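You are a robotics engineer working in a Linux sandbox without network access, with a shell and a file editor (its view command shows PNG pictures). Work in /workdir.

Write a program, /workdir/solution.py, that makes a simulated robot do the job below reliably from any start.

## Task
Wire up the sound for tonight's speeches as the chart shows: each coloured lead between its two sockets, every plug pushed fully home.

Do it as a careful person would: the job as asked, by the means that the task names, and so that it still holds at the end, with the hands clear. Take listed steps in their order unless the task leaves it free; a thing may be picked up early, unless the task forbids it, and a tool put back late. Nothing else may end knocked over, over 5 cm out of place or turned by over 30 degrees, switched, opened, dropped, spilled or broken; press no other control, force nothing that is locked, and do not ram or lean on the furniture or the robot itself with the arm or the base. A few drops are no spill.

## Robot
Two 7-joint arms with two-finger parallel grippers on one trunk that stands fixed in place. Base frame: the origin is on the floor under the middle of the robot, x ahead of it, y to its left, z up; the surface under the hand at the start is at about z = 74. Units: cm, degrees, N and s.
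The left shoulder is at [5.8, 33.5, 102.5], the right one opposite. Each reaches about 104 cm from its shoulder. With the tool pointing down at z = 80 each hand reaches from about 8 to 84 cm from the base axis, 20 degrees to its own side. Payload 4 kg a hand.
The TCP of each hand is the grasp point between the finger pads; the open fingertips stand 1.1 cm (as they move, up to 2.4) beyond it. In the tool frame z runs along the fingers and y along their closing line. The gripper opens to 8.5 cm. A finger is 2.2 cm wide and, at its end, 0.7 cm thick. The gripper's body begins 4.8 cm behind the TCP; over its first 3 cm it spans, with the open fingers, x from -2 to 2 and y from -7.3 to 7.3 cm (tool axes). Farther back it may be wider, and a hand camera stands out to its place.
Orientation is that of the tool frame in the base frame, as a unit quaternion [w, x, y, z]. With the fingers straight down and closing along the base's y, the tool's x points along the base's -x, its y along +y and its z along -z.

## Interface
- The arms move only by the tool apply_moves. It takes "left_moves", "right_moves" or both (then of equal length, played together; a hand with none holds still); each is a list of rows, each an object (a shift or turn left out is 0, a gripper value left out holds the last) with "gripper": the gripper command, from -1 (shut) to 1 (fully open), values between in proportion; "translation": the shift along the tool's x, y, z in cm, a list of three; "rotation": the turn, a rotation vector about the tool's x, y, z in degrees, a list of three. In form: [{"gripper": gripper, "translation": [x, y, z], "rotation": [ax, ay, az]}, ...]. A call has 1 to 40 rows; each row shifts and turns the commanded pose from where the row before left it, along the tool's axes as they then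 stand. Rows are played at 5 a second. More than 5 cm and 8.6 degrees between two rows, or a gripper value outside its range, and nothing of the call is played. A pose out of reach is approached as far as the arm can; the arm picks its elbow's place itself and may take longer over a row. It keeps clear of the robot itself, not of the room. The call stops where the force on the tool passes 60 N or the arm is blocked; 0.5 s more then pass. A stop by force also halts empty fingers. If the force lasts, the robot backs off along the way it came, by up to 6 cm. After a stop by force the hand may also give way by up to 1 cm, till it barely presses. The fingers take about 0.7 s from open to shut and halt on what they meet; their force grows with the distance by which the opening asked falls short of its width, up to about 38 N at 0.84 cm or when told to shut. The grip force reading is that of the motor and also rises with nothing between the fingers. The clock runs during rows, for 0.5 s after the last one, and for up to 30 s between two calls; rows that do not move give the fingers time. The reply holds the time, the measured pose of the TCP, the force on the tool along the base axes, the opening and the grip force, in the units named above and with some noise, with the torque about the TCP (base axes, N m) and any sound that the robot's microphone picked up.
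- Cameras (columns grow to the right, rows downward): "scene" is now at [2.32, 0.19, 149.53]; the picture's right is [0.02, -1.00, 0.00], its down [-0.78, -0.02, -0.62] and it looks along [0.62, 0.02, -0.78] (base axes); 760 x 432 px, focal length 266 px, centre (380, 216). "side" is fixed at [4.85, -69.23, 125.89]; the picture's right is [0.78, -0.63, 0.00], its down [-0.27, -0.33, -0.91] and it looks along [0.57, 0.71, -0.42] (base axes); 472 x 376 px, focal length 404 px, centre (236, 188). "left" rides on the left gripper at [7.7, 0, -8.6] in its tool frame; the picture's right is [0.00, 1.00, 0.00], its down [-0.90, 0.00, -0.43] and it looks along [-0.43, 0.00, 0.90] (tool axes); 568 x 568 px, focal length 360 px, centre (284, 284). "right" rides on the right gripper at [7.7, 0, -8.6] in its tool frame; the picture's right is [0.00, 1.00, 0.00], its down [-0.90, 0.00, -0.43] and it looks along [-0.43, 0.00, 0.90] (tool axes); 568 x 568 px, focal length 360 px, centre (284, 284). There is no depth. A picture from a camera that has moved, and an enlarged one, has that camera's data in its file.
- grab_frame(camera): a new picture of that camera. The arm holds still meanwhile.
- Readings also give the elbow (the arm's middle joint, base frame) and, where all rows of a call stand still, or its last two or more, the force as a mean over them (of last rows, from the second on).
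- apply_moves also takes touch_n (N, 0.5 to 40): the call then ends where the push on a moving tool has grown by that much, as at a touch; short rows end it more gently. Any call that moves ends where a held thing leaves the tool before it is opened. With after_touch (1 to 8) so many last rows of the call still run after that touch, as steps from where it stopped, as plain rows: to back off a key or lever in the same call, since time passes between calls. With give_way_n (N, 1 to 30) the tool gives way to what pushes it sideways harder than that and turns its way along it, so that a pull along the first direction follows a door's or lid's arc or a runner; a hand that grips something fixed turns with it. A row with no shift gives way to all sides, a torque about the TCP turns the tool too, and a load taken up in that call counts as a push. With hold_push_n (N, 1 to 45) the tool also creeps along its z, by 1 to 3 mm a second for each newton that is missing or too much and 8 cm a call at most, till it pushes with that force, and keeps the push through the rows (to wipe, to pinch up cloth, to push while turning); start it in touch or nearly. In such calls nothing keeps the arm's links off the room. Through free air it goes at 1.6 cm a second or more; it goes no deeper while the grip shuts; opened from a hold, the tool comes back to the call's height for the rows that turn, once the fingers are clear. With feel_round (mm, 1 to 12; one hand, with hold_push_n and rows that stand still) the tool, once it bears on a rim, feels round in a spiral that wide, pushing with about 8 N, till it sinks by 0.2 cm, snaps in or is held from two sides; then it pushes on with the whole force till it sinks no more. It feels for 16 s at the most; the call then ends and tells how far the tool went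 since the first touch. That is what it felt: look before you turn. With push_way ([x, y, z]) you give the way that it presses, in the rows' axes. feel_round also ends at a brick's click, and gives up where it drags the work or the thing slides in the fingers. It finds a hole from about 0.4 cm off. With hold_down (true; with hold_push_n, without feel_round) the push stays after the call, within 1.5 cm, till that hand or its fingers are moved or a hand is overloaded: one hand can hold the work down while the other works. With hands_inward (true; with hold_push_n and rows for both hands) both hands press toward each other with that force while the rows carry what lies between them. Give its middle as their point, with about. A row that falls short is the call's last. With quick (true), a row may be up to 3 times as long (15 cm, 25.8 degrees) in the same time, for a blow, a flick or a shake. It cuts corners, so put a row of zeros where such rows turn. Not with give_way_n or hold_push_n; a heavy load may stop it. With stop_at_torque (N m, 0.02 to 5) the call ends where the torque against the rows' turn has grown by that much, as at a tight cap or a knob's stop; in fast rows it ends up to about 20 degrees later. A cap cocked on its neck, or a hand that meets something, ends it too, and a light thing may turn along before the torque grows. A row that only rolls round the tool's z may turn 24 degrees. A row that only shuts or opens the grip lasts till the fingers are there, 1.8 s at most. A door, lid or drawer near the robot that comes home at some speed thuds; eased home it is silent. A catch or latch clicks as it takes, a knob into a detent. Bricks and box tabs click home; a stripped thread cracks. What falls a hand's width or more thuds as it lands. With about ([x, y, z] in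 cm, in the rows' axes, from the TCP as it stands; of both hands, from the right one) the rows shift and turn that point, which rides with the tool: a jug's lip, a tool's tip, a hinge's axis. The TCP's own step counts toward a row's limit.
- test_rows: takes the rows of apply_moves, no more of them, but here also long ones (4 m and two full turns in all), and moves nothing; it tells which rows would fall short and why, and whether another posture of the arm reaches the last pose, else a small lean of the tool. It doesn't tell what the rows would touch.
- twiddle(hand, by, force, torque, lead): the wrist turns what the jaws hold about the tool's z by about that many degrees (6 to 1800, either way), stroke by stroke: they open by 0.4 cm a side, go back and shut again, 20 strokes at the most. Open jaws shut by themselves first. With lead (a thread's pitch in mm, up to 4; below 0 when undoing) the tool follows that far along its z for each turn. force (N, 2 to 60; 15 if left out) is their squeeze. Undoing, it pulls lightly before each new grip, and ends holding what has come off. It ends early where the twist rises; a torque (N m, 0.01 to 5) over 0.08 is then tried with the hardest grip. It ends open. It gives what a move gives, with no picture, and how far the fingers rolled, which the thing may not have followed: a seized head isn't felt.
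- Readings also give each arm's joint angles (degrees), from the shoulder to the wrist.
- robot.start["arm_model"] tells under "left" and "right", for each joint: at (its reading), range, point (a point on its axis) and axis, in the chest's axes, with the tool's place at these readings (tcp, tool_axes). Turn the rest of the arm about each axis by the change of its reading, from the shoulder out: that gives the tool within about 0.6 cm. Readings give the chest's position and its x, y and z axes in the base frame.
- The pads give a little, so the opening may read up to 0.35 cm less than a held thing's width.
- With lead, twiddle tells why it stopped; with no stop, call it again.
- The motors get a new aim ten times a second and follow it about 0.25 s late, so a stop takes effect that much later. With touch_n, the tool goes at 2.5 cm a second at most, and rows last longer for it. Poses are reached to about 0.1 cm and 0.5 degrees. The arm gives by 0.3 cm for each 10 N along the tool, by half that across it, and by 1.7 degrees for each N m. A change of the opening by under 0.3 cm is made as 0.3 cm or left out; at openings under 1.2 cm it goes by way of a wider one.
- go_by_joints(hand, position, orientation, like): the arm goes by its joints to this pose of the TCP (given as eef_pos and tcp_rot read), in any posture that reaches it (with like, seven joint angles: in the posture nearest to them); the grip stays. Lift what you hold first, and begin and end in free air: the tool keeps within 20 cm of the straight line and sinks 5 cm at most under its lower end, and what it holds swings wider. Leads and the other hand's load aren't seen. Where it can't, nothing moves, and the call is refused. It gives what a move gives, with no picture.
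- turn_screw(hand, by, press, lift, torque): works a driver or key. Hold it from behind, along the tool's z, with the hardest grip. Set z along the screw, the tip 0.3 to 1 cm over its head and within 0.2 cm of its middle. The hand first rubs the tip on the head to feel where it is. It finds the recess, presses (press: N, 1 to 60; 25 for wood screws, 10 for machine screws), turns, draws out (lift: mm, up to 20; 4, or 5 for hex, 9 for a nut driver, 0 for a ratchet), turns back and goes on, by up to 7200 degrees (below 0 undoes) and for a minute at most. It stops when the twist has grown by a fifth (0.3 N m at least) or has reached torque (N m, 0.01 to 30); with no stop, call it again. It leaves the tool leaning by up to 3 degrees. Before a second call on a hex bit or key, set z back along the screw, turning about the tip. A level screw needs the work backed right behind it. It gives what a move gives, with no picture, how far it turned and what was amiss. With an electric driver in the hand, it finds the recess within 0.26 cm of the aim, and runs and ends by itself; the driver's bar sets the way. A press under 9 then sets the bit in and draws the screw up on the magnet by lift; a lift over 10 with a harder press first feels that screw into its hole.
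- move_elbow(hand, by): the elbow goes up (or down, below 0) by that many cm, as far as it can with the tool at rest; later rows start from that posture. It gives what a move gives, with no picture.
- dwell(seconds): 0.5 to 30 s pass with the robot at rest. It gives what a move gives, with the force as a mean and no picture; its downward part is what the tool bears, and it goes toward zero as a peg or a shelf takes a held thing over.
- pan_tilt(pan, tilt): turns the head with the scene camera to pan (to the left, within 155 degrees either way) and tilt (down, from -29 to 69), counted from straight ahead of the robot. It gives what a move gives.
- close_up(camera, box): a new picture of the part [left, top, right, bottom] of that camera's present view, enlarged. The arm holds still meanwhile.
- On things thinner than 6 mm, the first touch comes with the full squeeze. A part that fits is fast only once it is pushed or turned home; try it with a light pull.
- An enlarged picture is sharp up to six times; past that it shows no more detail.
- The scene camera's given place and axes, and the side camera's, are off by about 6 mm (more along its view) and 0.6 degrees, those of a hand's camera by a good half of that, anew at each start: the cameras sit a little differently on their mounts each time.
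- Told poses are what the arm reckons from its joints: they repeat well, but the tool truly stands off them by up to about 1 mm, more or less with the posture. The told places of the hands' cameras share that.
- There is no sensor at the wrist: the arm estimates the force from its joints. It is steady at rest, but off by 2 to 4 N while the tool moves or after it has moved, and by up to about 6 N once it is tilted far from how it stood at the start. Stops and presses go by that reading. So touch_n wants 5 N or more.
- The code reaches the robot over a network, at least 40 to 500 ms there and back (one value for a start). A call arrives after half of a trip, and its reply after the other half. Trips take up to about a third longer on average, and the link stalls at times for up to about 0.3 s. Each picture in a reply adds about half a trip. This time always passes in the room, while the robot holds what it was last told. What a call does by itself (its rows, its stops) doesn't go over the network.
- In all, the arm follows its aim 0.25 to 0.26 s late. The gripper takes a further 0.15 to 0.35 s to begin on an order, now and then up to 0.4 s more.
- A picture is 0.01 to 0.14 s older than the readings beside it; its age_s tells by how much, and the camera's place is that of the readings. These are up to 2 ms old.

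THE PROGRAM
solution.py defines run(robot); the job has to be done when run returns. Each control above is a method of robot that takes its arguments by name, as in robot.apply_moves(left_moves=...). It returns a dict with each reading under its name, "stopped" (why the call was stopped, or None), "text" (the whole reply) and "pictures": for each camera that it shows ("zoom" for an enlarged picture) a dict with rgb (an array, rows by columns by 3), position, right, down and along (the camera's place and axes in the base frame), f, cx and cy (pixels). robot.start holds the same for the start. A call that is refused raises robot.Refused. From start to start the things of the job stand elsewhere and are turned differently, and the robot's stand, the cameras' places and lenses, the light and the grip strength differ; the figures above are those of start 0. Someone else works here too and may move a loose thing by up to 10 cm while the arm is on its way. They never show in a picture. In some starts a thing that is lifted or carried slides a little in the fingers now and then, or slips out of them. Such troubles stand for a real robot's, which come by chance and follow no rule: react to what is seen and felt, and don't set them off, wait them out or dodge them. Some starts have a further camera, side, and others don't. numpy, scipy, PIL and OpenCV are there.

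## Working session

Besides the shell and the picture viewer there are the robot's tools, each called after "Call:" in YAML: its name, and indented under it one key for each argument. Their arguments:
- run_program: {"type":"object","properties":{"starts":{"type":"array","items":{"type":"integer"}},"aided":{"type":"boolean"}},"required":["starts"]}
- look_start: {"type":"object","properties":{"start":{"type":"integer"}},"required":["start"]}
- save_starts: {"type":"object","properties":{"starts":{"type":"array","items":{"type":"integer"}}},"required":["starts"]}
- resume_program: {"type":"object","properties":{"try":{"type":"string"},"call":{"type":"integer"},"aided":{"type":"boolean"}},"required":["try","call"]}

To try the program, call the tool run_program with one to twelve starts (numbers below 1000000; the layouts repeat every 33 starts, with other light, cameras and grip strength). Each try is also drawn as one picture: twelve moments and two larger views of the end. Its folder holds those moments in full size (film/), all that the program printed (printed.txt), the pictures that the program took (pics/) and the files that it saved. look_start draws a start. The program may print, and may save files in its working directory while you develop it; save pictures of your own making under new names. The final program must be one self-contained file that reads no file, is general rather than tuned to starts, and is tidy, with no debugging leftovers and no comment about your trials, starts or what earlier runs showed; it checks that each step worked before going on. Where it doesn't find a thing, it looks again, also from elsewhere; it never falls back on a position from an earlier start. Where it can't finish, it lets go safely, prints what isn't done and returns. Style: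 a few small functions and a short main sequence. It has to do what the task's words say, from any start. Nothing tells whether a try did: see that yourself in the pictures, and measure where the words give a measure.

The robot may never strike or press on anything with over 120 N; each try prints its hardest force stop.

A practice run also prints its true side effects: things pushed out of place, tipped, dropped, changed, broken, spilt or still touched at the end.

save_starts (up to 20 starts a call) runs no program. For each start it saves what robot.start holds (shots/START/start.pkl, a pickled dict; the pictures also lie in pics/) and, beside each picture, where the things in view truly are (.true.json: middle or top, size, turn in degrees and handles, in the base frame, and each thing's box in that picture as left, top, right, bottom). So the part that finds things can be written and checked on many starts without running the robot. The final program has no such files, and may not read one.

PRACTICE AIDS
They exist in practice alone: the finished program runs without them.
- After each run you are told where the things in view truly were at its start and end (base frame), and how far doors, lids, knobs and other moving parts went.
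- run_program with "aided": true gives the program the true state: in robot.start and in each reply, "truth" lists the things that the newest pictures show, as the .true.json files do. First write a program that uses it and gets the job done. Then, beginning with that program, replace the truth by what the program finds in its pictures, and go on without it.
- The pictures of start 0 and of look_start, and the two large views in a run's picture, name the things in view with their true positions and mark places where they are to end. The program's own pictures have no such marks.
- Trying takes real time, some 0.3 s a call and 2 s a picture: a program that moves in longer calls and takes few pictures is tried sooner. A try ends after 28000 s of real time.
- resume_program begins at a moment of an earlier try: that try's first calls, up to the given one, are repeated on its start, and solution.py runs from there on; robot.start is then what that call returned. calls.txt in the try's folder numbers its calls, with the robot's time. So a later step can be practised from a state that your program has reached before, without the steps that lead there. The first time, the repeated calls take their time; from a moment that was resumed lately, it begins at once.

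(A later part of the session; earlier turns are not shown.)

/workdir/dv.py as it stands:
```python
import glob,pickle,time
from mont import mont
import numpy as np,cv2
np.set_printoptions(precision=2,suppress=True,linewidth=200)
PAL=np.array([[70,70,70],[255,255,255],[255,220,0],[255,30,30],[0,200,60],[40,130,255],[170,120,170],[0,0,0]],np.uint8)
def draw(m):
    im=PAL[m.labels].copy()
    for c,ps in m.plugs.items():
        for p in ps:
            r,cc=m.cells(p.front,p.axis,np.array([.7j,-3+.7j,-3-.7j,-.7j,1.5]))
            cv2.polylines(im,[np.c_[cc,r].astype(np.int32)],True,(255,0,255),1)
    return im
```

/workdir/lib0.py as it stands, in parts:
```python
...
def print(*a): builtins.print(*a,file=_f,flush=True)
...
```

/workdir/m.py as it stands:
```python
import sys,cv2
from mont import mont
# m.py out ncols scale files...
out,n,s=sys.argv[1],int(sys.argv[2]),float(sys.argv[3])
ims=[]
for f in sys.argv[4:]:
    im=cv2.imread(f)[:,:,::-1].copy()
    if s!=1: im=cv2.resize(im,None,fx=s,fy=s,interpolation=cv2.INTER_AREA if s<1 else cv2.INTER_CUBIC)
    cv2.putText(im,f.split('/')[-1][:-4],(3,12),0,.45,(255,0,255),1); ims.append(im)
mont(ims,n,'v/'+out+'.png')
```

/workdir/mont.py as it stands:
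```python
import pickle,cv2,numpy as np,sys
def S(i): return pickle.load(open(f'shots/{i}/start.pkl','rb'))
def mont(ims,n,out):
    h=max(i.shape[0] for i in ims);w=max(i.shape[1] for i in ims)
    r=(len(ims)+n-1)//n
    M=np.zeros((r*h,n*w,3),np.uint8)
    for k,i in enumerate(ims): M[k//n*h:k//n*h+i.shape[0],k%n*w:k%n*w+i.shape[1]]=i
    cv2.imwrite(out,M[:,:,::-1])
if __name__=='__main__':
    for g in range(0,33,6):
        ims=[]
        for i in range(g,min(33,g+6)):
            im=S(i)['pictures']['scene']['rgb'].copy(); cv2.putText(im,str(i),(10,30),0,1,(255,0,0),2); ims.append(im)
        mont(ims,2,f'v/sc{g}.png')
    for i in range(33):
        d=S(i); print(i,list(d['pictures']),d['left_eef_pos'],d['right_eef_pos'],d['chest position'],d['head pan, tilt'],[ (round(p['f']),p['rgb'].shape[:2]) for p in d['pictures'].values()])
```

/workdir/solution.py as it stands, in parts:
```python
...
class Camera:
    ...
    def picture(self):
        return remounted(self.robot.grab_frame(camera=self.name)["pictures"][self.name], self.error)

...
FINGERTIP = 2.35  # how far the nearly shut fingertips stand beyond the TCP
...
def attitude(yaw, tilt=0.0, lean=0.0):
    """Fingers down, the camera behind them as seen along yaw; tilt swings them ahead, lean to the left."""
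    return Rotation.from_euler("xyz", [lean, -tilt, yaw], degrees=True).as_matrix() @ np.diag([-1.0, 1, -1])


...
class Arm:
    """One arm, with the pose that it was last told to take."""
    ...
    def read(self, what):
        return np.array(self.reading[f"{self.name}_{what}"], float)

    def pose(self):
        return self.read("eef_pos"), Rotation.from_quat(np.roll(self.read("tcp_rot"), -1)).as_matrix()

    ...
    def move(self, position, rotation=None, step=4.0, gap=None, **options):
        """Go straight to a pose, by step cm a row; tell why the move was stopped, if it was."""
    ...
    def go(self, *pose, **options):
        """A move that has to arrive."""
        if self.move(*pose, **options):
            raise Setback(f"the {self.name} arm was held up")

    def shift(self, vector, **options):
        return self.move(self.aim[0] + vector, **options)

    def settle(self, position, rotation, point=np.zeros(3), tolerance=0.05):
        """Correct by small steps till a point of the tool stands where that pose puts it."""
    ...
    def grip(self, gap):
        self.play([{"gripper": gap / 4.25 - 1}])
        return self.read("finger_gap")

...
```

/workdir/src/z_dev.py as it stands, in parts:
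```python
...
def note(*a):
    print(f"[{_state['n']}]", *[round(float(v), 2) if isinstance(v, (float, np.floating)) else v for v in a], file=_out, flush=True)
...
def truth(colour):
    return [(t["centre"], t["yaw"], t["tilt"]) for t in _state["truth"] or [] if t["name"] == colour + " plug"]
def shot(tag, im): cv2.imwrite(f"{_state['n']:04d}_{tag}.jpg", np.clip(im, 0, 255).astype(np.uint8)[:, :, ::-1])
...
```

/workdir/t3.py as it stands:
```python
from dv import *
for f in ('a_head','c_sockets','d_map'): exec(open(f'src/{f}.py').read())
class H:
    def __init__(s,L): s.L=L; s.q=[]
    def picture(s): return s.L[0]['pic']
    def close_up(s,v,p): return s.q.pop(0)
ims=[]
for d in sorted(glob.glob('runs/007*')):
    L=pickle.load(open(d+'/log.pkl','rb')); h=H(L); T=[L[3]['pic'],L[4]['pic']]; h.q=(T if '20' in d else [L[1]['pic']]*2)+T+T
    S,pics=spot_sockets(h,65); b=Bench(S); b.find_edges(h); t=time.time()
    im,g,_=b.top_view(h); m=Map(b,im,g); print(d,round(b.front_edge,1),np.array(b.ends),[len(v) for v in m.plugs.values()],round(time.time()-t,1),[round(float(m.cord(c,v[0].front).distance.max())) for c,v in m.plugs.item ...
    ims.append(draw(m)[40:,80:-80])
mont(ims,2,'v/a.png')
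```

View /workdir/runs/008_start8/film.png

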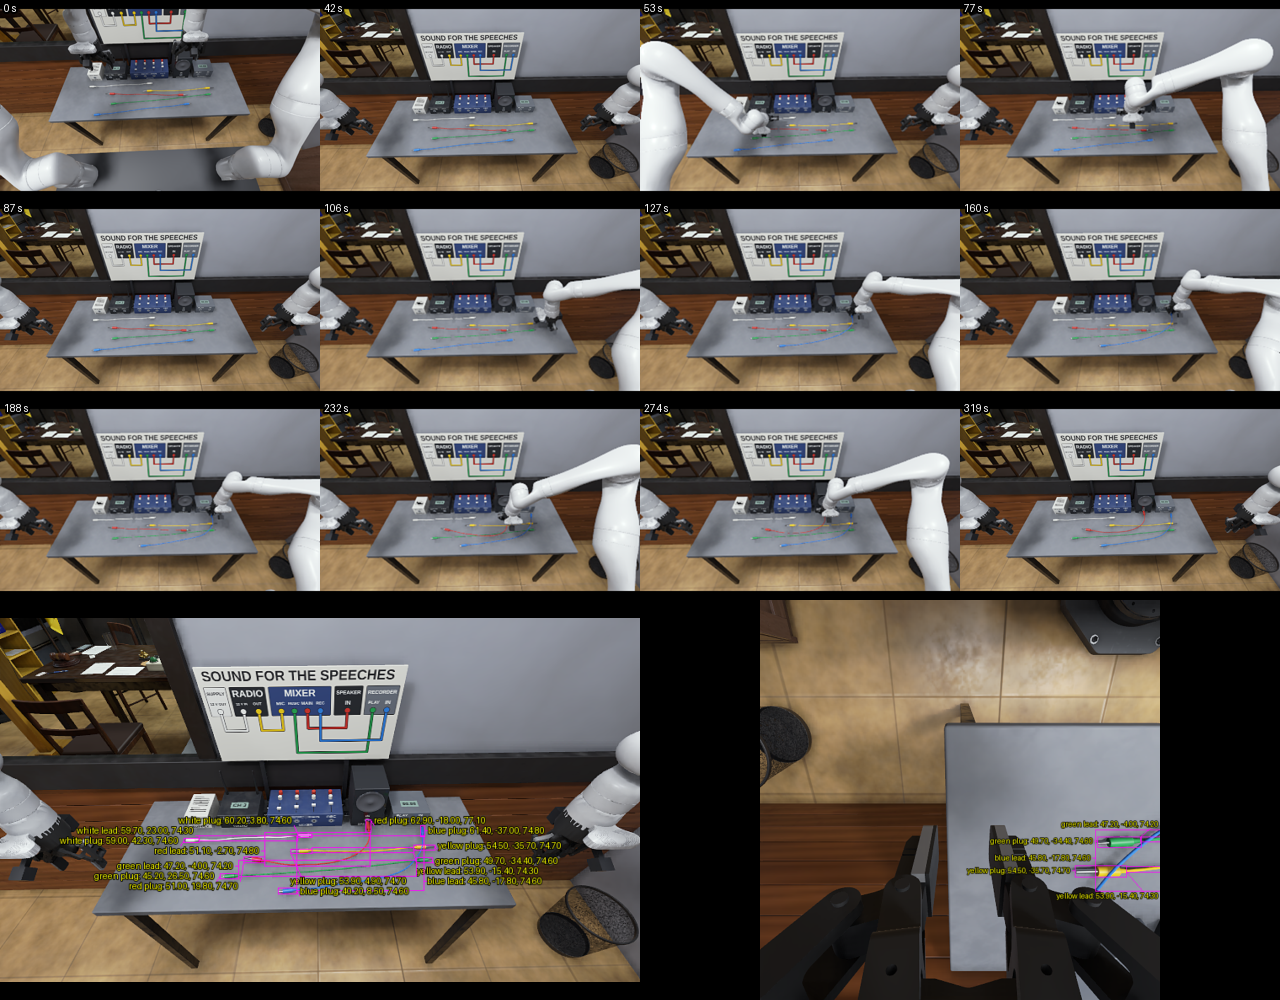

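```bash
cd /workdir && cat > exp2.py <<'EOF'
def run(robot):
    note(list(robot.start.keys()))
    robot.start.setdefault("arm_model",{"right":{"point":[[0,0,0]]*2}})
    sounds=[]; a=Arm(robot,'right',sounds); a.camera.picture()
    front=np.array([-1.76,0,2.83]); axis=np.array([-.951,0,.309]); pt=front+3*axis; S=np.array([64.6,-17.9,77.2]); R=attitude(0,18)
    q=S-X*.5-R@pt; a.go(q,R,step=.5); a.settle(q,R,pt,.08)
    for i in range(24):
        at,Rm=a.pose(); miss=S-at-Rm@pt; miss[0]=0
        err=Rotation.from_matrix(R@Rm.T).as_rotvec()
        Rn=Rotation.from_rotvec(.8*err).as_matrix()@a.aim[1]
        tip=a.aim[0]+a.aim[1]@pt+X*.3+miss*.3
        a.move(tip-Rn@pt,Rn,step=.2); at,Rm=a.pose()
        note('push',at+Rm@pt-S,a.read('ft_torque'),truth('red')[-1])
        if sounds or a.read('wrist_force')[0]<-42: break
EOF
cat src/[a-d]_*.py exp2.py src/z_dev.py > solution.py
```

```text
(no output)
```

Call:
resume_program:
  try: "008_start8"
  call: 240
  aided: true

```text
start 8: the program ran to its end; ended at 309 s after 21 calls; force stops 0; side effects: sd red b is still touched; picture: runs/009_start8/film.png
truly, at the start (base frame, cm): white lead middle [59.7, 23.0, 74.3]; white plug middle [59.0, 42.3, 74.6], turned -179.0 degrees; white plug middle [60.2, 3.8, 74.6], turned 2.0 degrees; yellow lead middle [53.9, -15.4, 74.3]; yellow plug middle [53.8, 4.9, 74.7], turned -180.0 degrees; yellow plug middle [54.5, -35.7, 74.7], turned 1.0 degrees; red lead middle [51.3, 5.7, 74.3]; red plug middle [52.6, 29.0, 74.7], turned 176.0 degrees; red plug middle [49.7, -17.5, 74.7], turned -3.0 degrees; green lead middle [47.2, -4.0, 74.2]; green plug middle [45.1, 26.5, 74.6], turned 5.0 degrees; green plug middle [49.6, -34.4, 74.6], turned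 -176.0 degrees; blue lead middle [40.6, 7.9, 74.3]; blue plug middle [37.9, 35.3, 74.6], turned -175.0 degrees; blue plug middle [43.0, -19.5, 74.6], turned 6.0 degrees
truly, at the end (base frame, cm): white lead middle [59.7, 23.0, 74.3]; white plug middle [59.0, 42.3, 74.6], turned -179.0 degrees; white plug middle [60.2, 3.8, 74.6], turned 2.0 degrees; yellow lead middle [53.9, -15.4, 74.3]; yellow plug middle [53.8, 4.9, 74.7], turned -180.0 degrees; yellow plug middle [54.5, -35.7, 74.7], turned 1.0 degrees; red lead middle [51.0, -2.6, 74.9]; red plug middle [51.1, 20.0, 74.7], turned -3.0 degrees; red plug middle [62.5, -18.0, 77.2], turned 89.0 degrees; green lead middle [47.2, -4.0, 74.2]; green plug middle [45.2, 26.5, 74.6], turned 14.0 degrees; green plug middle [49.7, -34.4, 74.6], turned -177.0 degrees; blue lead middle [46.6, -17.8, 74.7]; blue plug middle [39.9, 8.4, 74.6], turned 168.0 degrees; blue plug middle [62.3, -36.2, 77.1], turned 105.0 degrees
```

```bash
cd /workdir && cut -c1-300 runs/009_start8/out.txt
```

```text
[0] ['stopped', 'text', 'clock', 'left_eef_pos', 'left_tcp_rot', 'left_wrist_force', 'left_ft_torque', 'left_finger_gap', 'left_finger_force', 'left_joint angles', 'left_elbow', 'right_eef_pos', 'right_tcp_rot', 'right_wrist_force', 'right_ft_torque', 'right_finger_gap', 'right_finger_force', 'right
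   2 t290.3 r 2r [58.58, -17.91, 79.41] y0.2 t18.1 F [-1.0, -1.5, -1.5] g 1.44  stops so far: 1
   3 t291.3 r 2r [58.86, -17.9, 79.44] y-0.0 t17.6 F [-3.1, -1.8, -0.9] g 1.44  stops so far: 1
[3] push [-0.21  0.01  0.05] [ 0.28 -0.46  0.22] ([60.7, -18.0, 77.2], 102.0, 93)
   4 t292.2 r 2r [59.14, -17.88, 79.36] y-0.0 t18.1 F [-3.5, -1.6, -1.2] g 1.44  stops so far: 1
[4] push [0.09 0.03 0.02] [ 0.32 -0.6   0.18] ([61.0, -18.0, 77.1], 104.0, 94)
   5 t293.2 r 2r [59.47, -17.9, 79.33] y0.2 t18.1 F [-3.7, -2.1, -0.3] g 1.44  stops so far: 1
[5] push [ 0.42 -0.   -0.01] [ 0.32 -0.55  0.12] ([61.3, -18.0, 77.1], 101.0, 93)
   6 t294.2 r 2r [59.73, -17.87, 79.36] y0.2 t18.1 F [-3.9, -1.8, -0.3] g 1.44  stops so far: 1
[6] push [0.68 0.03 0.02] [ 0.32 -0.63  0.13] ([61.6, -18.0, 77.1], 100.0, 93)
   7 t295.1 r 2r [60.09, -17.86, 79.34] y-0.0 t18.1 F [-3.9, -1.6, 0.0] g 1.44  stops so far: 1
[7] push [ 1.04  0.05 -0.  ] [ 0.3  -0.68  0.05] ([61.9, -18.0, 77.1], 100.0, 93)
   8 t296.1 r 2r [60.23, -17.88, 79.34] y-0.0 t18.1 F [-7.4, -1.8, 1.2] g 1.44  stops so far: 1
[8] push [ 1.18  0.03 -0.  ] [ 0.25 -0.62  0.01] ([62.1, -18.0, 77.1], 100.0, 93)
   9 t297.1 r 2r [60.31, -17.88, 79.31] y-0.0 t17.8 F [-10.5, -1.8, 1.9] g 1.44  stops so far: 1
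[9] push [ 1.25  0.03 -0.05] [ 0.18 -0.6   0.03] ([62.2, -18.0, 77.1], 101.0, 93)
   10 t298.0 r 2r [60.41, -17.83, 79.35] y0.2 t17.4 F [-15.8, -2.7, 3.7] g 1.44  stops so far: 1
[10] push [ 1.33  0.05 -0.06] [ 0.17 -0.47 -0.02] ([62.2, -18.0, 77.1], 100.0, 93)
   11 t299.0 r 2r [60.42, -17.84, 79.35] y0.2 t17.2 F [-19.7, -3.5, 4.9] g 1.44  stops so far: 1
[11] push [ 1.34  0.06 -0.07] [ 0.15 -0.38 -0.01] ([62.2, -18.0, 77.1], 100.0, 93)
   12 t300.0 r 2r [60.42, -17.85, 79.35] y-0.2 t17.5 F [-24.7, -4.0, 6.8] g 1.44  stops so far: 1
[12] push [ 1.35  0.03 -0.05] [ 0.07 -0.17  0.  ] ([62.2, -18.0, 77.1], 100.0, 93)
   13 t300.9 r 2r [60.63, -17.88, 79.35] y-0.1 t17.9 F [-26.6, -4.0, 6.4] g 1.44  stops so far: 1
[13] push [ 1.58  0.04 -0.  ] [ 0.15 -0.12  0.03] ([62.2, -18.0, 77.1], 100.0, 93)
   14 t301.9 r 2r [60.89, -17.89, 79.35] y-0.1 t17.9 F [-27.4, -3.8, 6.1] g 1.44  stops so far: 1
[14] push [ 1.84  0.03 -0.  ] [ 0.16 -0.23  0.02] ([62.2, -18.0, 77.1], 100.0, 93)
   15 t302.9 r 2r [61.96, -17.9, 79.44] y0.0 t19.0 F [-14.1, -2.2, 6.0] g 1.44  stops so far: 1
[15] push [ 2.94 -0.01  0.19] [ 0.14 -0.27  0.06] ([62.9, -18.0, 77.1], 97.0, 92)
   16 t303.8 r 2r [62.0, -17.88, 79.43] y0.2 t18.2 F [-18.6, -3.5, 5.3] g 1.44  stops so far: 1
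[16] push [2.96 0.02 0.1 ] [ 0.06 -0.27  0.13] ([62.9, -18.0, 77.1], 97.0, 92)
   17 t304.8 r 2r [62.16, -17.89, 79.4] y-0.1 t18.8 F [-24.7, -5.3, 7.4] g 1.44  stops so far: 1
[17] push [3.14 0.03 0.13] [-0.04 -0.83 -0.01] ([62.9, -18.0, 77.1], 96.0, 92)
   18 t305.8 r 2r [62.26, -17.89, 79.39] y0.1 t19.3 F [-23.8, -5.9, 7.5] g 1.44  stops so far: 1
[18] push [3.26 0.03 0.17] [0.   0.04 0.  ] ([62.9, -18.0, 77.1], 96.0, 92)
   19 t306.7 r 2r [62.31, -17.89, 79.37] y0.1 t19.7 F [-29.0, -6.1, 5.6] g 1.44  stops so far: 1
[19] push [3.32 0.04 0.19] [-0.24 -1.06 -0.01] ([62.9, -18.0, 77.1], 96.0, 92)
   20 t307.9 r 3r [62.34, -17.91, 79.35] y0.3 t19.9 F [-34.7, -8.1, 3.1] g 1.44  stops so far: 1
[20] push [3.36 0.05 0.19] [ 1.01 -3.31 -0.79] ([62.9, -18.0, 77.1], 97.0, 92)
   21 t309.0 r 3r [62.07, -17.88, 79.44] y-0.1 t17.9 F [-54.2, -9.2, -3.4] g 1.44  stops so far: 1
[21] push [3.02 0.05 0.09] [ 0.45 -5.6   0.13] ([62.5, -18.0, 77.2], 89.0, 90)
[21] END real 333
```

```bash
cd /workdir && cat > t4.py <<'EOF'
from dv import *
for f in ('a_head','c_sockets','d_map'): exec(open(f'src/{f}.py').read())
L=pickle.load(open('runs/008_start8/log.pkl','rb'))
ims=[]
for e in L:
    im=e['pic']['rgb']; print(e['tag'],e['n'],im.shape,e['pic']['f'])
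    if e['tag']=='look': im=im[130:430,184:384]
    ims.append(cv2.resize(im,(int(im.shape[1]*400/im.shape[0]),400),interpolation=cv2.INTER_AREA))
mont(ims,6,'v/a.png')
EOF
python3 t4.py
```

```text
look 69 (568, 568, 3) 360.4
held 79 (568, 568, 3) 1383.1
held 82 (568, 568, 3) 1383.1
held 85 (568, 568, 3) 1383.1
held 145 (568, 568, 3) 1383.1
home 165 (568, 568, 3) 1383.1
look 171 (568, 568, 3) 360.4
held 179 (568, 568, 3) 1462.1
held 182 (568, 568, 3) 1462.1
held 185 (568, 568, 3) 1451.8
held 239 (568, 568, 3) 1451.8
home 251 (568, 568, 3) 1462.1
```

View /workdir/v/a.png

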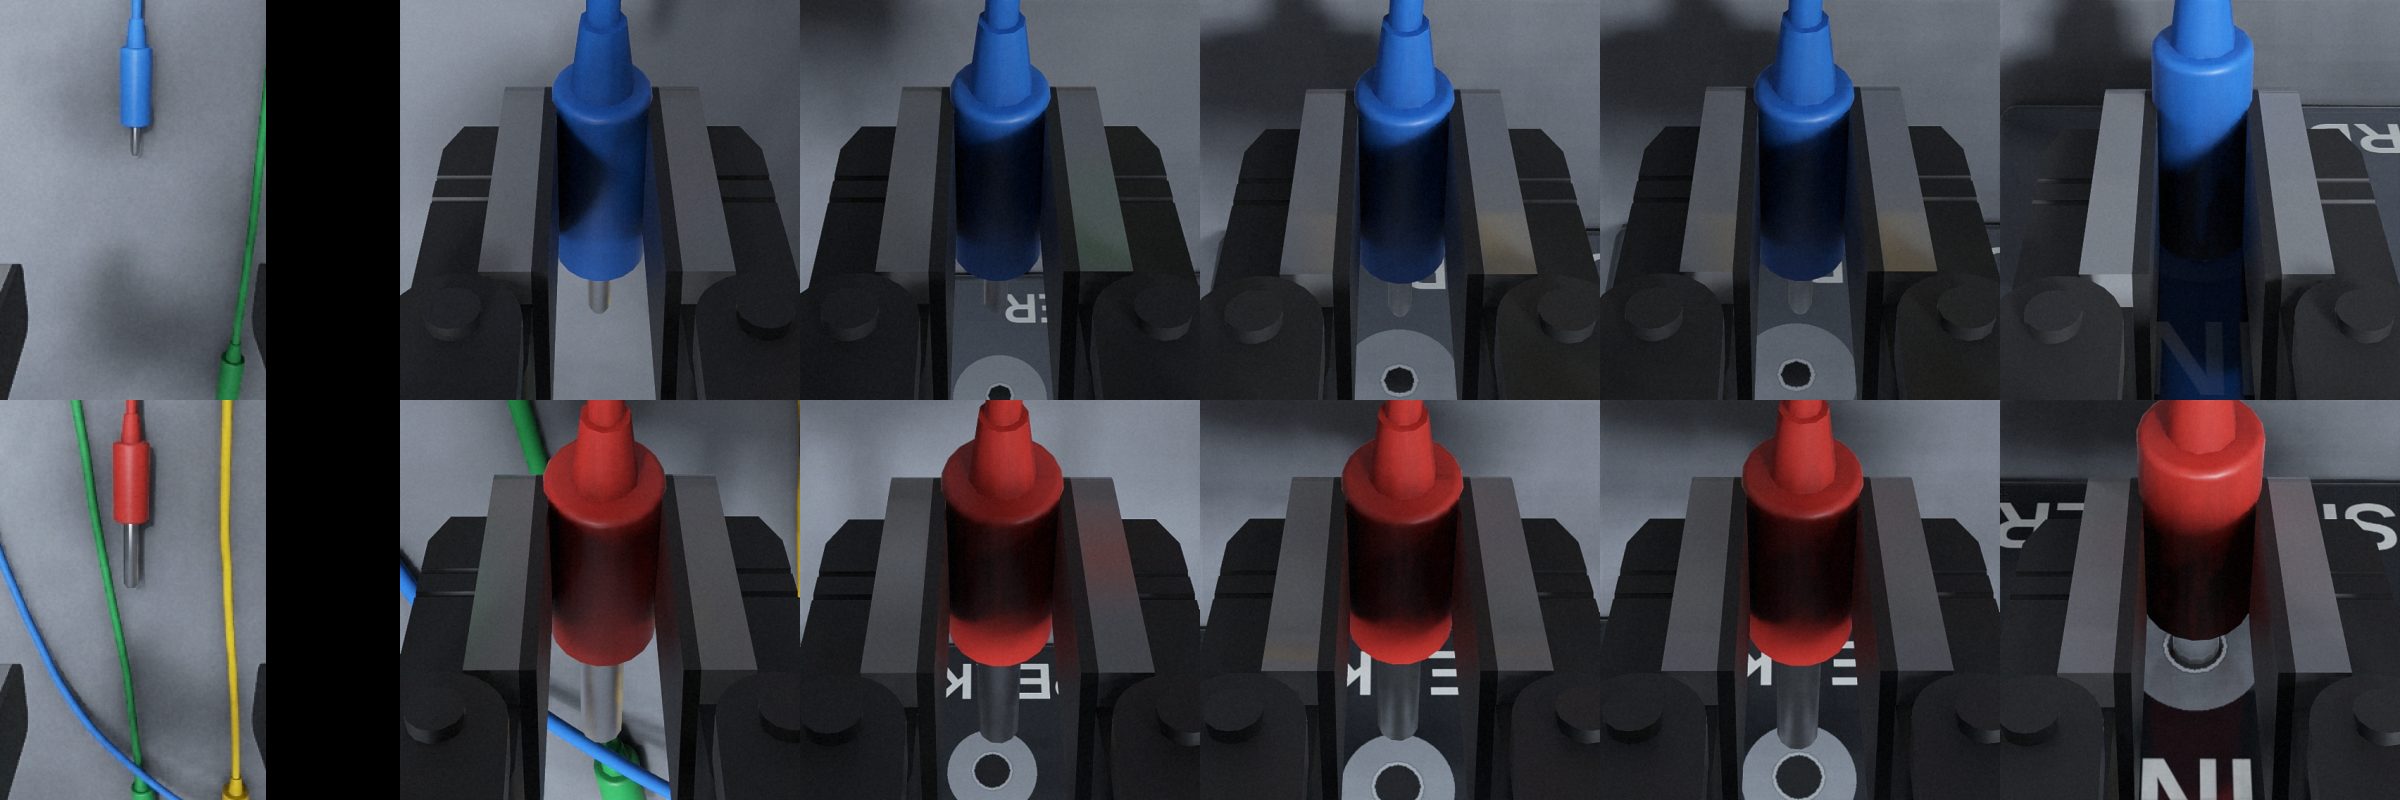

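```bash
cd /workdir && cat > exp2.py <<'EOF'
def run(robot):
    robot.start.setdefault("arm_model",{"right":{"point":[[0,0,0]]*2}})
    sounds=[]; a=Arm(robot,'right',sounds); a.camera.picture()
    front=np.array([-1.76,0,2.83]); axis=np.array([-.951,0,.309]); S=np.array([64.6,-17.9,77.2]); R=attitude(0,30)
    at,Rm=a.pose(); rear=at+Rm@(front-3*axis); rear[2]=S[2]
    a.grip(2.4); note(truth('red')[-1])
    pt=np.array([-1.1,0,FINGERTIP-.25])
    a.go(rear-X*.4-R@pt,R,step=1); note(truth('red')[-1]); a.grip(0); note(truth('red')[-1])
    v=a.camera.picture(); shot('a',a.camera.close_up(v,[rear+X*u+Y*w for u in (-3,4) for w in (-1,1)])['rgb'])
    for i in range(24):
        at,Rm=a.pose(); miss=S-at-Rm@pt; miss[0]=0
        err=Rotation.from_matrix(R@Rm.T).as_rotvec()
        Rn=Rotation.from_rotvec(.8*err).as_matrix()@a.aim[1]
        tip=a.aim[0]+a.aim[1]@pt+X*.25+miss*.3
        a.move(tip-Rn@pt,Rn,step=.3); at,Rm=a.pose()
        note('push',at+Rm@pt-S,a.read('ft_torque'),truth('red')[-1])
        if sounds or a.read('wrist_force')[0]<-50: break
    v=a.camera.picture(); shot('b',a.camera.close_up(v,[rear+X*u+Y*w for u in (-3,4) for w in (-1,1)])['rgb'])
    at,Rm=a.pose(); a.move(at-X*.1,Rm,step=.4); a.grip(2.4);note(truth('red')[-1]); a.shift(Z*5-X*2); note(truth('red')[-1])
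    v=a.camera.picture(); shot('c',a.camera.close_up(v,[rear+X*u+Y*w for u in (-3,6) for w in (-1,1)])['rgb'])
EOF
cat src/[a-d]_*.py exp2.py src/z_dev.py > solution.py; python3 t3.py
```

```text
runs/007_start19 29.8 [-58.7  59.9] [2, 2, 2, 2, 2] 1.3 [57, 63, 48, 41, 41]
runs/007_start20 29.1 [-56.8  59.7] [2, 2, 2, 2, 2] 1.0 [57, 63, 47, 41, 41]
runs/007_start21 29.7 [-59.1  60.9] [2, 2, 2, 2, 1] 0.9 [58, 64, 48, 41, 36]
runs/007_start24 30.4 [-59.5  60.8] [2, 2, 2, 2, 2] 1.3 [58, 64, 48, 42, 42]
runs/007_start31 29.6 [-58.3  60. ] [2, 2, 2, 2, 2] 1.2 [57, 63, 47, 41, 41]
runs/007_start4 29.3 [-57.7  59.2] [2, 2, 2, 2, 2] 1.3 [57, 62, 47, 41, 41]
runs/007_start6 28.8 [-57.8  58.6] [2, 1, 2, 2, 2] 1.1 [56, 62, 46, 41, 40]
runs/007_start9 29.6 [-58.4  59.6] [2, 2, 2, 2, 2] 1.4 [57, 63, 47, 41, 41]
```

Call:
resume_program:
  try: "008_start8"
  call: 241
  aided: true

```text
start 8: the program ran to its end; ended at 310 s after 24 calls; force stops 0; side effects: none; picture: runs/010_start8/film.png
truly, at the start (base frame, cm): white lead middle [59.7, 23.0, 74.3]; white plug middle [59.0, 42.3, 74.6], turned -179.0 degrees; white plug middle [60.2, 3.8, 74.6], turned 2.0 degrees; yellow lead middle [53.9, -15.4, 74.3]; yellow plug middle [53.8, 4.9, 74.7], turned -180.0 degrees; yellow plug middle [54.5, -35.7, 74.7], turned 1.0 degrees; red lead middle [51.3, 5.7, 74.3]; red plug middle [52.6, 29.0, 74.7], turned 176.0 degrees; red plug middle [49.7, -17.5, 74.7], turned -3.0 degrees; green lead middle [47.2, -4.0, 74.2]; green plug middle [45.1, 26.5, 74.6], turned 5.0 degrees; green plug middle [49.6, -34.4, 74.6], turned -176.0 degrees; blue lead middle [40.6, 7.9, 74.3]; blue plug middle [37.9, 35.3, 74.6], turned -175.0 degrees; blue plug middle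 [43.0, -19.5, 74.6], turned 6.0 degrees
truly, at the end (base frame, cm): white lead middle [59.7, 23.0, 74.3]; white plug middle [59.0, 42.3, 74.6], turned -179.0 degrees; white plug middle [60.2, 3.8, 74.6], turned 2.0 degrees; yellow lead middle [53.9, -15.4, 74.3]; yellow plug middle [53.8, 4.9, 74.7], turned -180.0 degrees; yellow plug middle [54.5, -35.7, 74.7], turned 1.0 degrees; red lead middle [51.9, -2.9, 74.9]; red plug middle [51.0, 19.7, 74.7], turned -5.0 degrees; red plug middle [64.0, -18.0, 77.2], turned 92.0 degrees; green lead middle [47.2, -4.0, 74.2]; green plug middle [45.2, 26.5, 74.6], turned 14.0 degrees; green plug middle [49.7, -34.4, 74.6], turned -177.0 degrees; blue lead middle [46.6, -17.8, 74.7]; blue plug middle [39.9, 8.4, 74.6], turned 168.0 degrees; blue plug middle [62.3, -36.2, 77.1], turned 105.0 degrees
```

```bash
cd /workdir && cut -c1-200 runs/010_start8/out.txt; python3 m.py b 3 0.7 runs/010_start8/0*.jpg
```

```text
   2 t294.2 r 1r [61.14, -17.84, 79.59] y0.6 t16.6 F [-2.7, -2.3, -1.2] g 2.4  stops so far: 1
[2] ([62.9, -18.0, 77.2], 91.0, 90)
   3 t295.8 r 5r [58.31, -17.87, 78.46] y0.5 t30.1 F [-1.8, -2.0, 0.6] g 2.4  stops so far: 1
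[3] ([62.9, -18.0, 77.2], 91.0, 90)
   4 t297.2 r 1r [58.27, -17.86, 78.45] y0.5 t30.1 F [-2.4, -1.4, 0.4] g 0.76  stops so far: 1
[4] ([62.9, -18.0, 77.2], 91.0, 90)
   7 t298.1 r 1r [58.28, -17.82, 78.45] y-0.2 t29.9 F [-5.8, -1.6, 0.4] g 0.76  stops so far: 1
[7] push [-4.32  0.08 -0.02] [ 0.24 -0.28  0.03] ([62.9, -18.0, 77.2], 91.0, 90)
   8 t298.9 r 1r [58.28, -17.83, 78.43] y-0.2 t29.7 F [-10.9, -2.2, 2.1] g 0.72  stops so far: 1
[8] push [-4.33  0.08 -0.05] [ 0.25 -0.25  0.03] ([62.9, -18.0, 77.2], 92.0, 91)
   9 t299.7 r 1r [58.29, -17.83, 78.37] y0.2 t29.5 F [-14.2, -2.4, 1.8] g 0.72  stops so far: 1
[9] push [-4.32  0.07 -0.11] [ 0.25 -0.16  0.01] ([62.9, -18.0, 77.2], 94.0, 91)
   10 t300.4 r 1r [58.31, -17.83, 78.33] y0.4 t29.7 F [-19.4, -3.1, 3.5] g 0.72  stops so far: 1
[10] push [-4.3   0.08 -0.15] [ 0.27 -0.14 -0.06] ([62.9, -18.0, 77.1], 95.0, 91)
   11 t301.2 r 1r [58.32, -17.82, 78.34] y0.2 t29.5 F [-23.1, -3.7, 3.7] g 0.76  stops so far: 1
[11] push [-4.29  0.08 -0.14] [ 0.26 -0.05 -0.05] ([62.9, -18.0, 77.1], 95.0, 91)
   12 t302.0 r 1r [58.3, -17.84, 78.33] y0.1 t29.9 F [-29.0, -3.6, 5.2] g 0.76  stops so far: 1
[12] push [-4.3   0.07 -0.14] [ 0.24 -0.09 -0.08] ([62.9, -18.0, 77.1], 95.0, 91)
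   13 t302.7 r 1r [58.32, -17.83, 78.33] y-0.0 t29.7 F [-31.4, -3.6, 4.9] g 0.76  stops so far: 1
[13] push [-4.29  0.07 -0.15] [ 0.2   0.02 -0.07] ([62.9, -18.0, 77.1], 95.0, 91)
   14 t303.5 r 1r [58.33, -17.82, 78.31] y-0.3 t29.9 F [-34.7, -4.0, 5.5] g 0.76  stops so far: 1
[14] push [-4.27  0.07 -0.16] [ 0.18  0.06 -0.11] ([62.9, -18.0, 77.1], 95.0, 91)
   15 t304.3 r 1r [58.35, -17.82, 78.31] y-0.2 t29.5 F [-40.1, -4.9, 5.9] g 0.76  stops so far: 1
[15] push [-4.26  0.08 -0.17] [ 0.17  0.14 -0.12] ([62.9, -18.0, 77.1], 95.0, 91)
   16 t305.0 r 1r [58.37, -17.82, 78.3] y0.3 t29.5 F [-41.4, -4.3, 7.9] g 0.76  stops so far: 1
[16] push [-4.24  0.07 -0.18] [ 0.19  0.16 -0.14] ([62.9, -18.0, 77.1], 96.0, 91)
   17 t305.8 r 1r [59.37, -17.88, 78.3] y-0.0 t30.9 F [-28.8, -1.6, 0.1] g 0.72  heard: snap stops so far: 1
[17] push [-3.21  0.02 -0.14] [ 0.2   0.03 -0.05] ([64.0, -18.0, 77.2], 93.0, 91)
   20 t307.6 r 5r [59.35, -17.88, 78.3] y-0.2 t31.2 F [-0.6, 0.0, -0.2] g 0.72  stops so far: 1
   21 t308.9 r 1r [59.34, -17.9, 78.29] y0.2 t30.9 F [-1.5, -0.2, -0.5] g 2.4  stops so far: 1
[21] ([64.0, -18.0, 77.2], 92.0, 90)
   22 t309.9 r 2r [57.29, -17.89, 83.31] y0.2 t30.9 F [-1.3, -0.7, -1.8] g 2.4  stops so far: 1
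[22] ([64.0, -18.0, 77.2], 92.0, 90)
[24] END real 38
```

View /workdir/v/b.png

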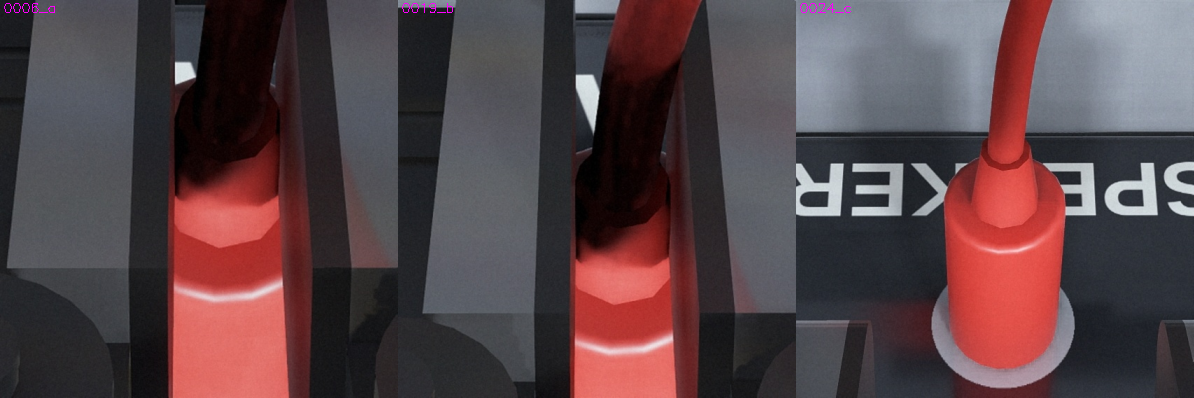

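View /workdir/v/a.png

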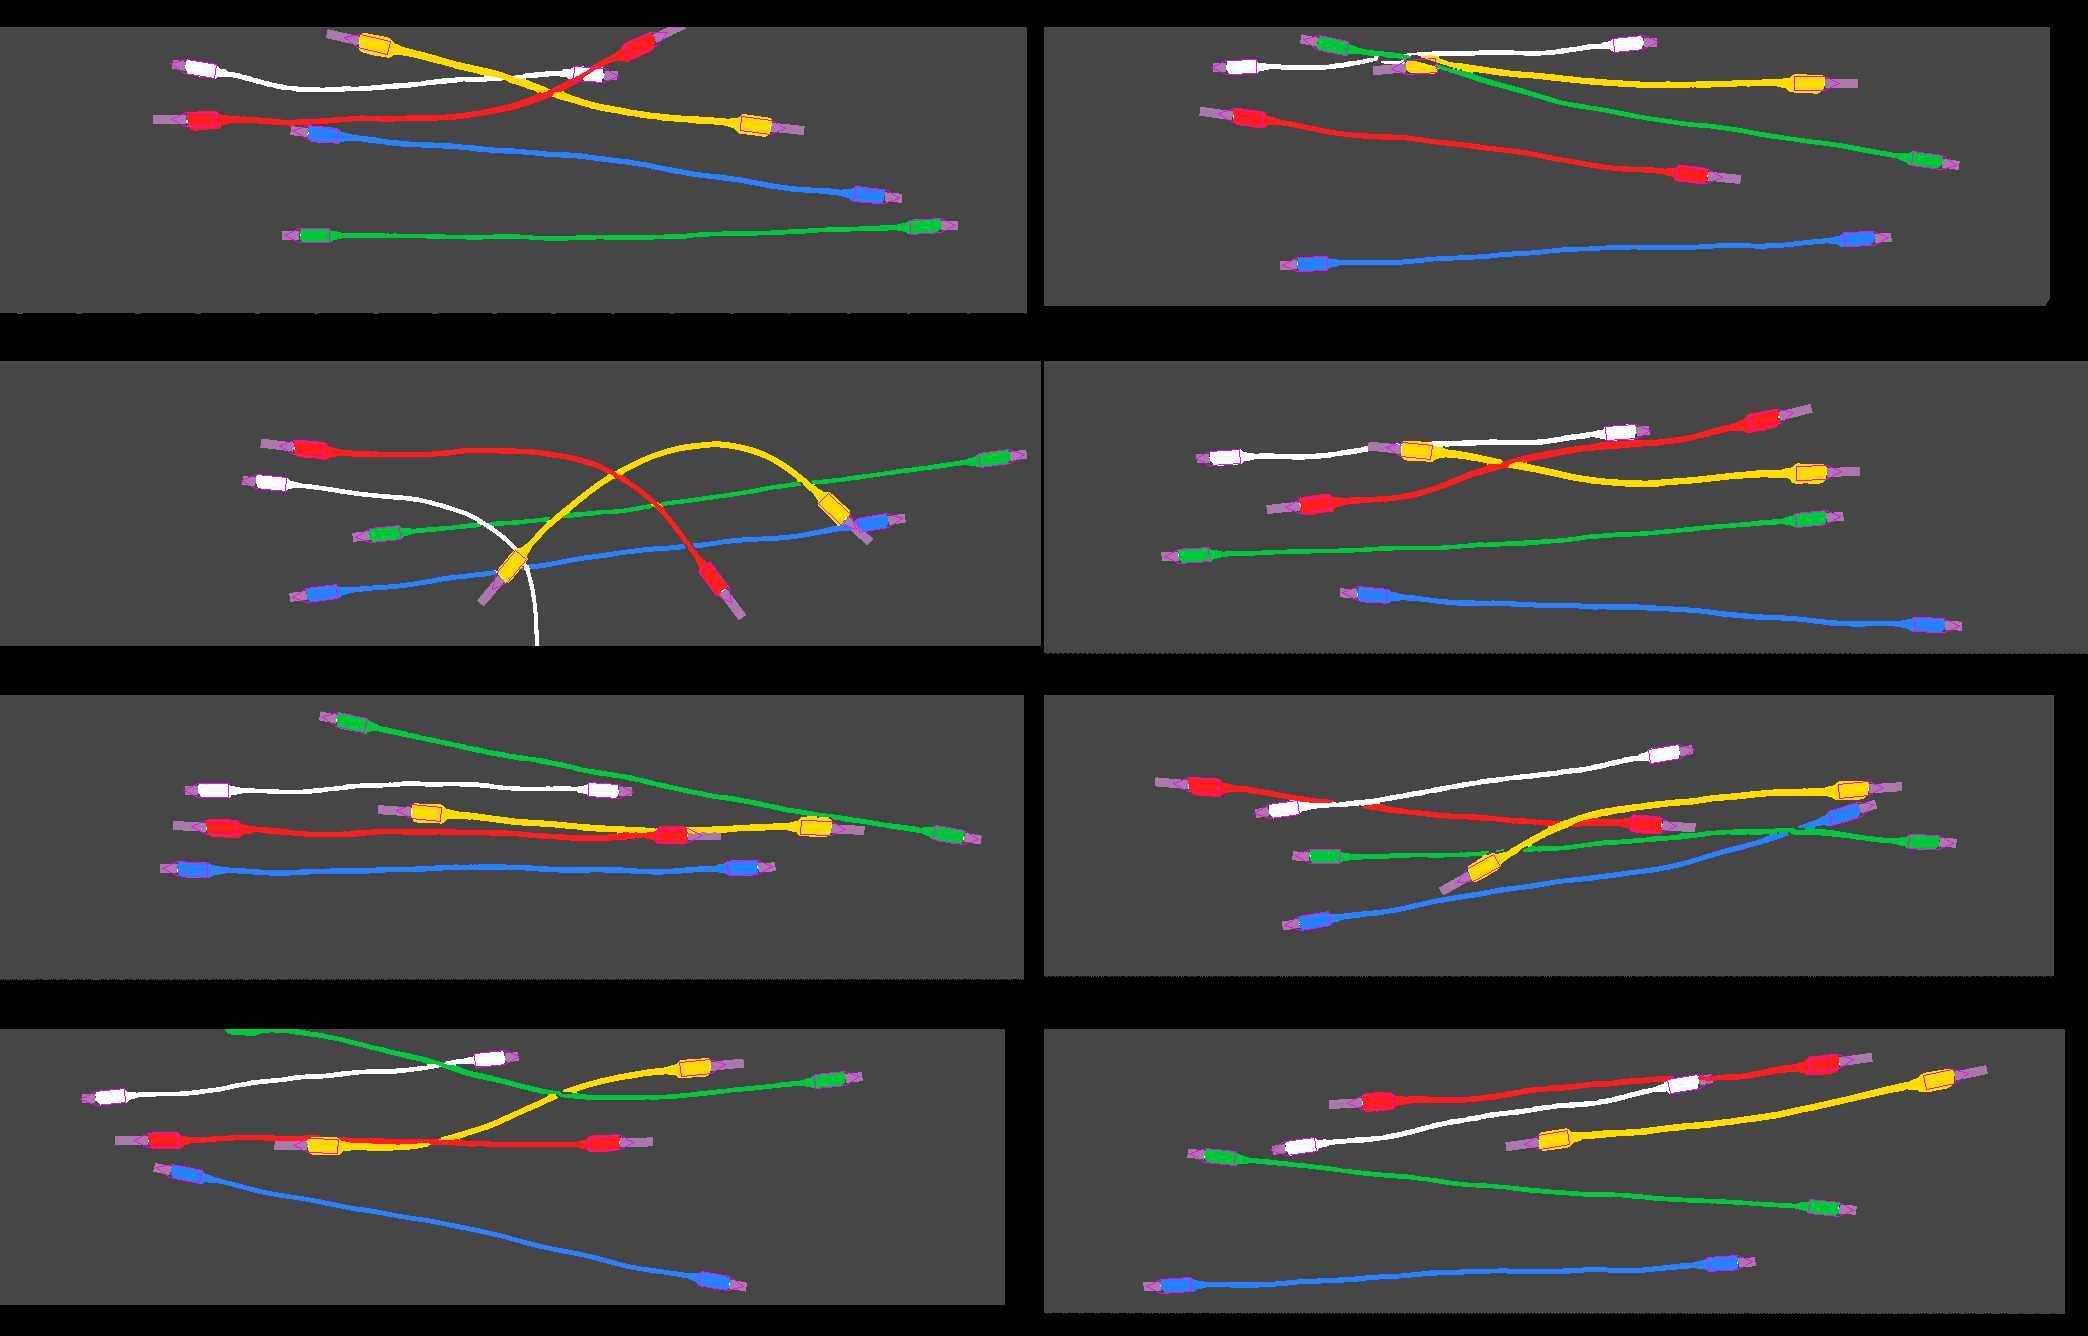

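```bash
cd /workdir && python3 - <<'EOF'
s=open('exp2.py').read()
s=s.replace("    for i in range(24):","    F0=a.read('wrist_force')\n    for i in range(24):").replace("X*.25+miss*.3","X*.2+miss*.5+(a.read('wrist_force')-F0)*[0,.025,.025]")
open('exp2.py','w').write(s)
EOF
cat src/[a-d]_*.py exp2.py src/z_dev.py > solution.py
```

```text
(no output)
```

Call:
resume_program:
  try: "008_start8"
  call: 241
  aided: true

```text
start 8: the program ran to its end; ended at 307 s after 21 calls; force stops 0; side effects: none; picture: runs/011_start8/film.png
truly, at the start (base frame, cm): white lead middle [59.7, 23.0, 74.3]; white plug middle [59.0, 42.3, 74.6], turned -179.0 degrees; white plug middle [60.2, 3.8, 74.6], turned 2.0 degrees; yellow lead middle [53.9, -15.4, 74.3]; yellow plug middle [53.8, 4.9, 74.7], turned -180.0 degrees; yellow plug middle [54.5, -35.7, 74.7], turned 1.0 degrees; red lead middle [51.3, 5.7, 74.3]; red plug middle [52.6, 29.0, 74.7], turned 176.0 degrees; red plug middle [49.7, -17.5, 74.7], turned -3.0 degrees; green lead middle [47.2, -4.0, 74.2]; green plug middle [45.1, 26.5, 74.6], turned 5.0 degrees; green plug middle [49.6, -34.4, 74.6], turned -176.0 degrees; blue lead middle [40.6, 7.9, 74.3]; blue plug middle [37.9, 35.3, 74.6], turned -175.0 degrees; blue plug middle [43.0, -19.5, 74.6], turned 6.0 degrees
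truly, at the end (base frame, cm): white lead middle [59.7, 23.0, 74.3]; white plug middle [59.0, 42.3, 74.6], turned -179.0 degrees; white plug middle [60.2, 3.8, 74.6], turned 2.0 degrees; yellow lead middle [53.9, -15.4, 74.3]; yellow plug middle [53.8, 4.9, 74.7], turned -180.0 degrees; yellow plug middle [54.5, -35.7, 74.7], turned 1.0 degrees; red lead middle [51.8, -2.7, 74.9]; red plug middle [51.0, 19.8, 74.7], turned 154.0 degrees; red plug middle [63.9, -18.0, 77.2], turned 90.0 degrees; green lead middle [47.2, -4.0, 74.2]; green plug middle [45.2, 26.5, 74.6], turned 14.0 degrees; green plug middle [49.7, -34.4, 74.6], turned -177.0 degrees; blue lead middle [46.6, -17.8, 74.7]; blue plug middle [39.9, 8.4, 74.6], turned 168.0 degrees; blue plug middle [62.3, -36.2, 77.1], turned 105.0 degrees
```

```bash
cd /workdir && sed 's/stops so far: 1//' runs/011_start8/out.txt | cut -c1-200 | tail -n +7
```

```text
   7 t298.3 r 1r [58.28, -17.82, 78.45] y-0.3 t29.9 F [-5.6, -1.6, 1.7] g 0.72  
[7] push [-4.32  0.08 -0.02] [ 0.27 -0.18 -0.01] ([62.9, -18.0, 77.2], 91.0, 90)
   8 t299.2 r 1r [58.28, -17.84, 78.44] y-0.2 t29.7 F [-7.8, -1.5, 1.4] g 0.72  
[8] push [-4.33  0.06 -0.04] [ 0.29 -0.12 -0.05] ([62.9, -18.0, 77.2], 92.0, 91)
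   9 t300.0 r 1r [58.29, -17.85, 78.38] y0.3 t29.7 F [-11.4, -0.7, 1.8] g 0.72  
[9] push [-4.32  0.06 -0.1 ] [ 0.25 -0.07  0.  ] ([62.9, -18.0, 77.2], 93.0, 91)
   10 t300.7 r 1r [58.32, -17.84, 78.36] y0.1 t29.8 F [-14.3, -0.8, 0.9] g 0.72  
[10] push [-4.28  0.07 -0.12] [ 0.26 -0.04  0.04] ([62.9, -18.0, 77.2], 94.0, 91)
   11 t301.5 r 1r [58.36, -17.82, 78.37] y0.1 t29.7 F [-17.6, -0.7, 0.1] g 0.72  
[11] push [-4.25  0.07 -0.11] [ 0.24 -0.06  0.01] ([63.0, -18.0, 77.2], 94.0, 91)
   12 t302.2 r 1r [58.77, -17.91, 78.46] y0.0 t30.0 F [-15.0, -0.1, -0.4] g 0.72  
[12] push [-3.83 -0.01 -0.01] [ 0.17 -0.29  0.  ] ([63.4, -18.0, 77.2], 90.0, 90)
   13 t303.0 r 1r [58.97, -17.9, 78.44] y0.2 t30.3 F [-15.0, -1.3, -0.1] g 0.72  
[13] push [-3.62 -0.   -0.02] [ 0.1  -0.28 -0.02] ([63.6, -18.0, 77.2], 91.0, 90)
   14 t303.8 r 1r [59.24, -17.9, 78.46] y-0.0 t30.0 F [-15.3, -0.5, 0.2] g 0.72  heard: snap 
[14] push [-3.36  0.   -0.01] [ 0.11 -0.31  0.09] ([63.9, -18.0, 77.2], 90.0, 90)
   17 t304.9 r 2r [59.23, -17.92, 78.46] y-0.0 t30.1 F [-4.5, -1.2, 0.5] g 0.72  
   18 t306.3 r 1r [59.24, -17.91, 78.47] y-0.0 t30.1 F [-3.6, -1.1, 0.4] g 2.4  
[18] ([63.9, -18.0, 77.2], 90.0, 90)
   19 t307.3 r 2r [57.13, -17.94, 83.44] y-0.0 t30.1 F [-1.3, 0.0, -0.3] g 2.4  
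[19] ([63.9, -18.0, 77.2], 90.0, 90)
[21] END real 35
```

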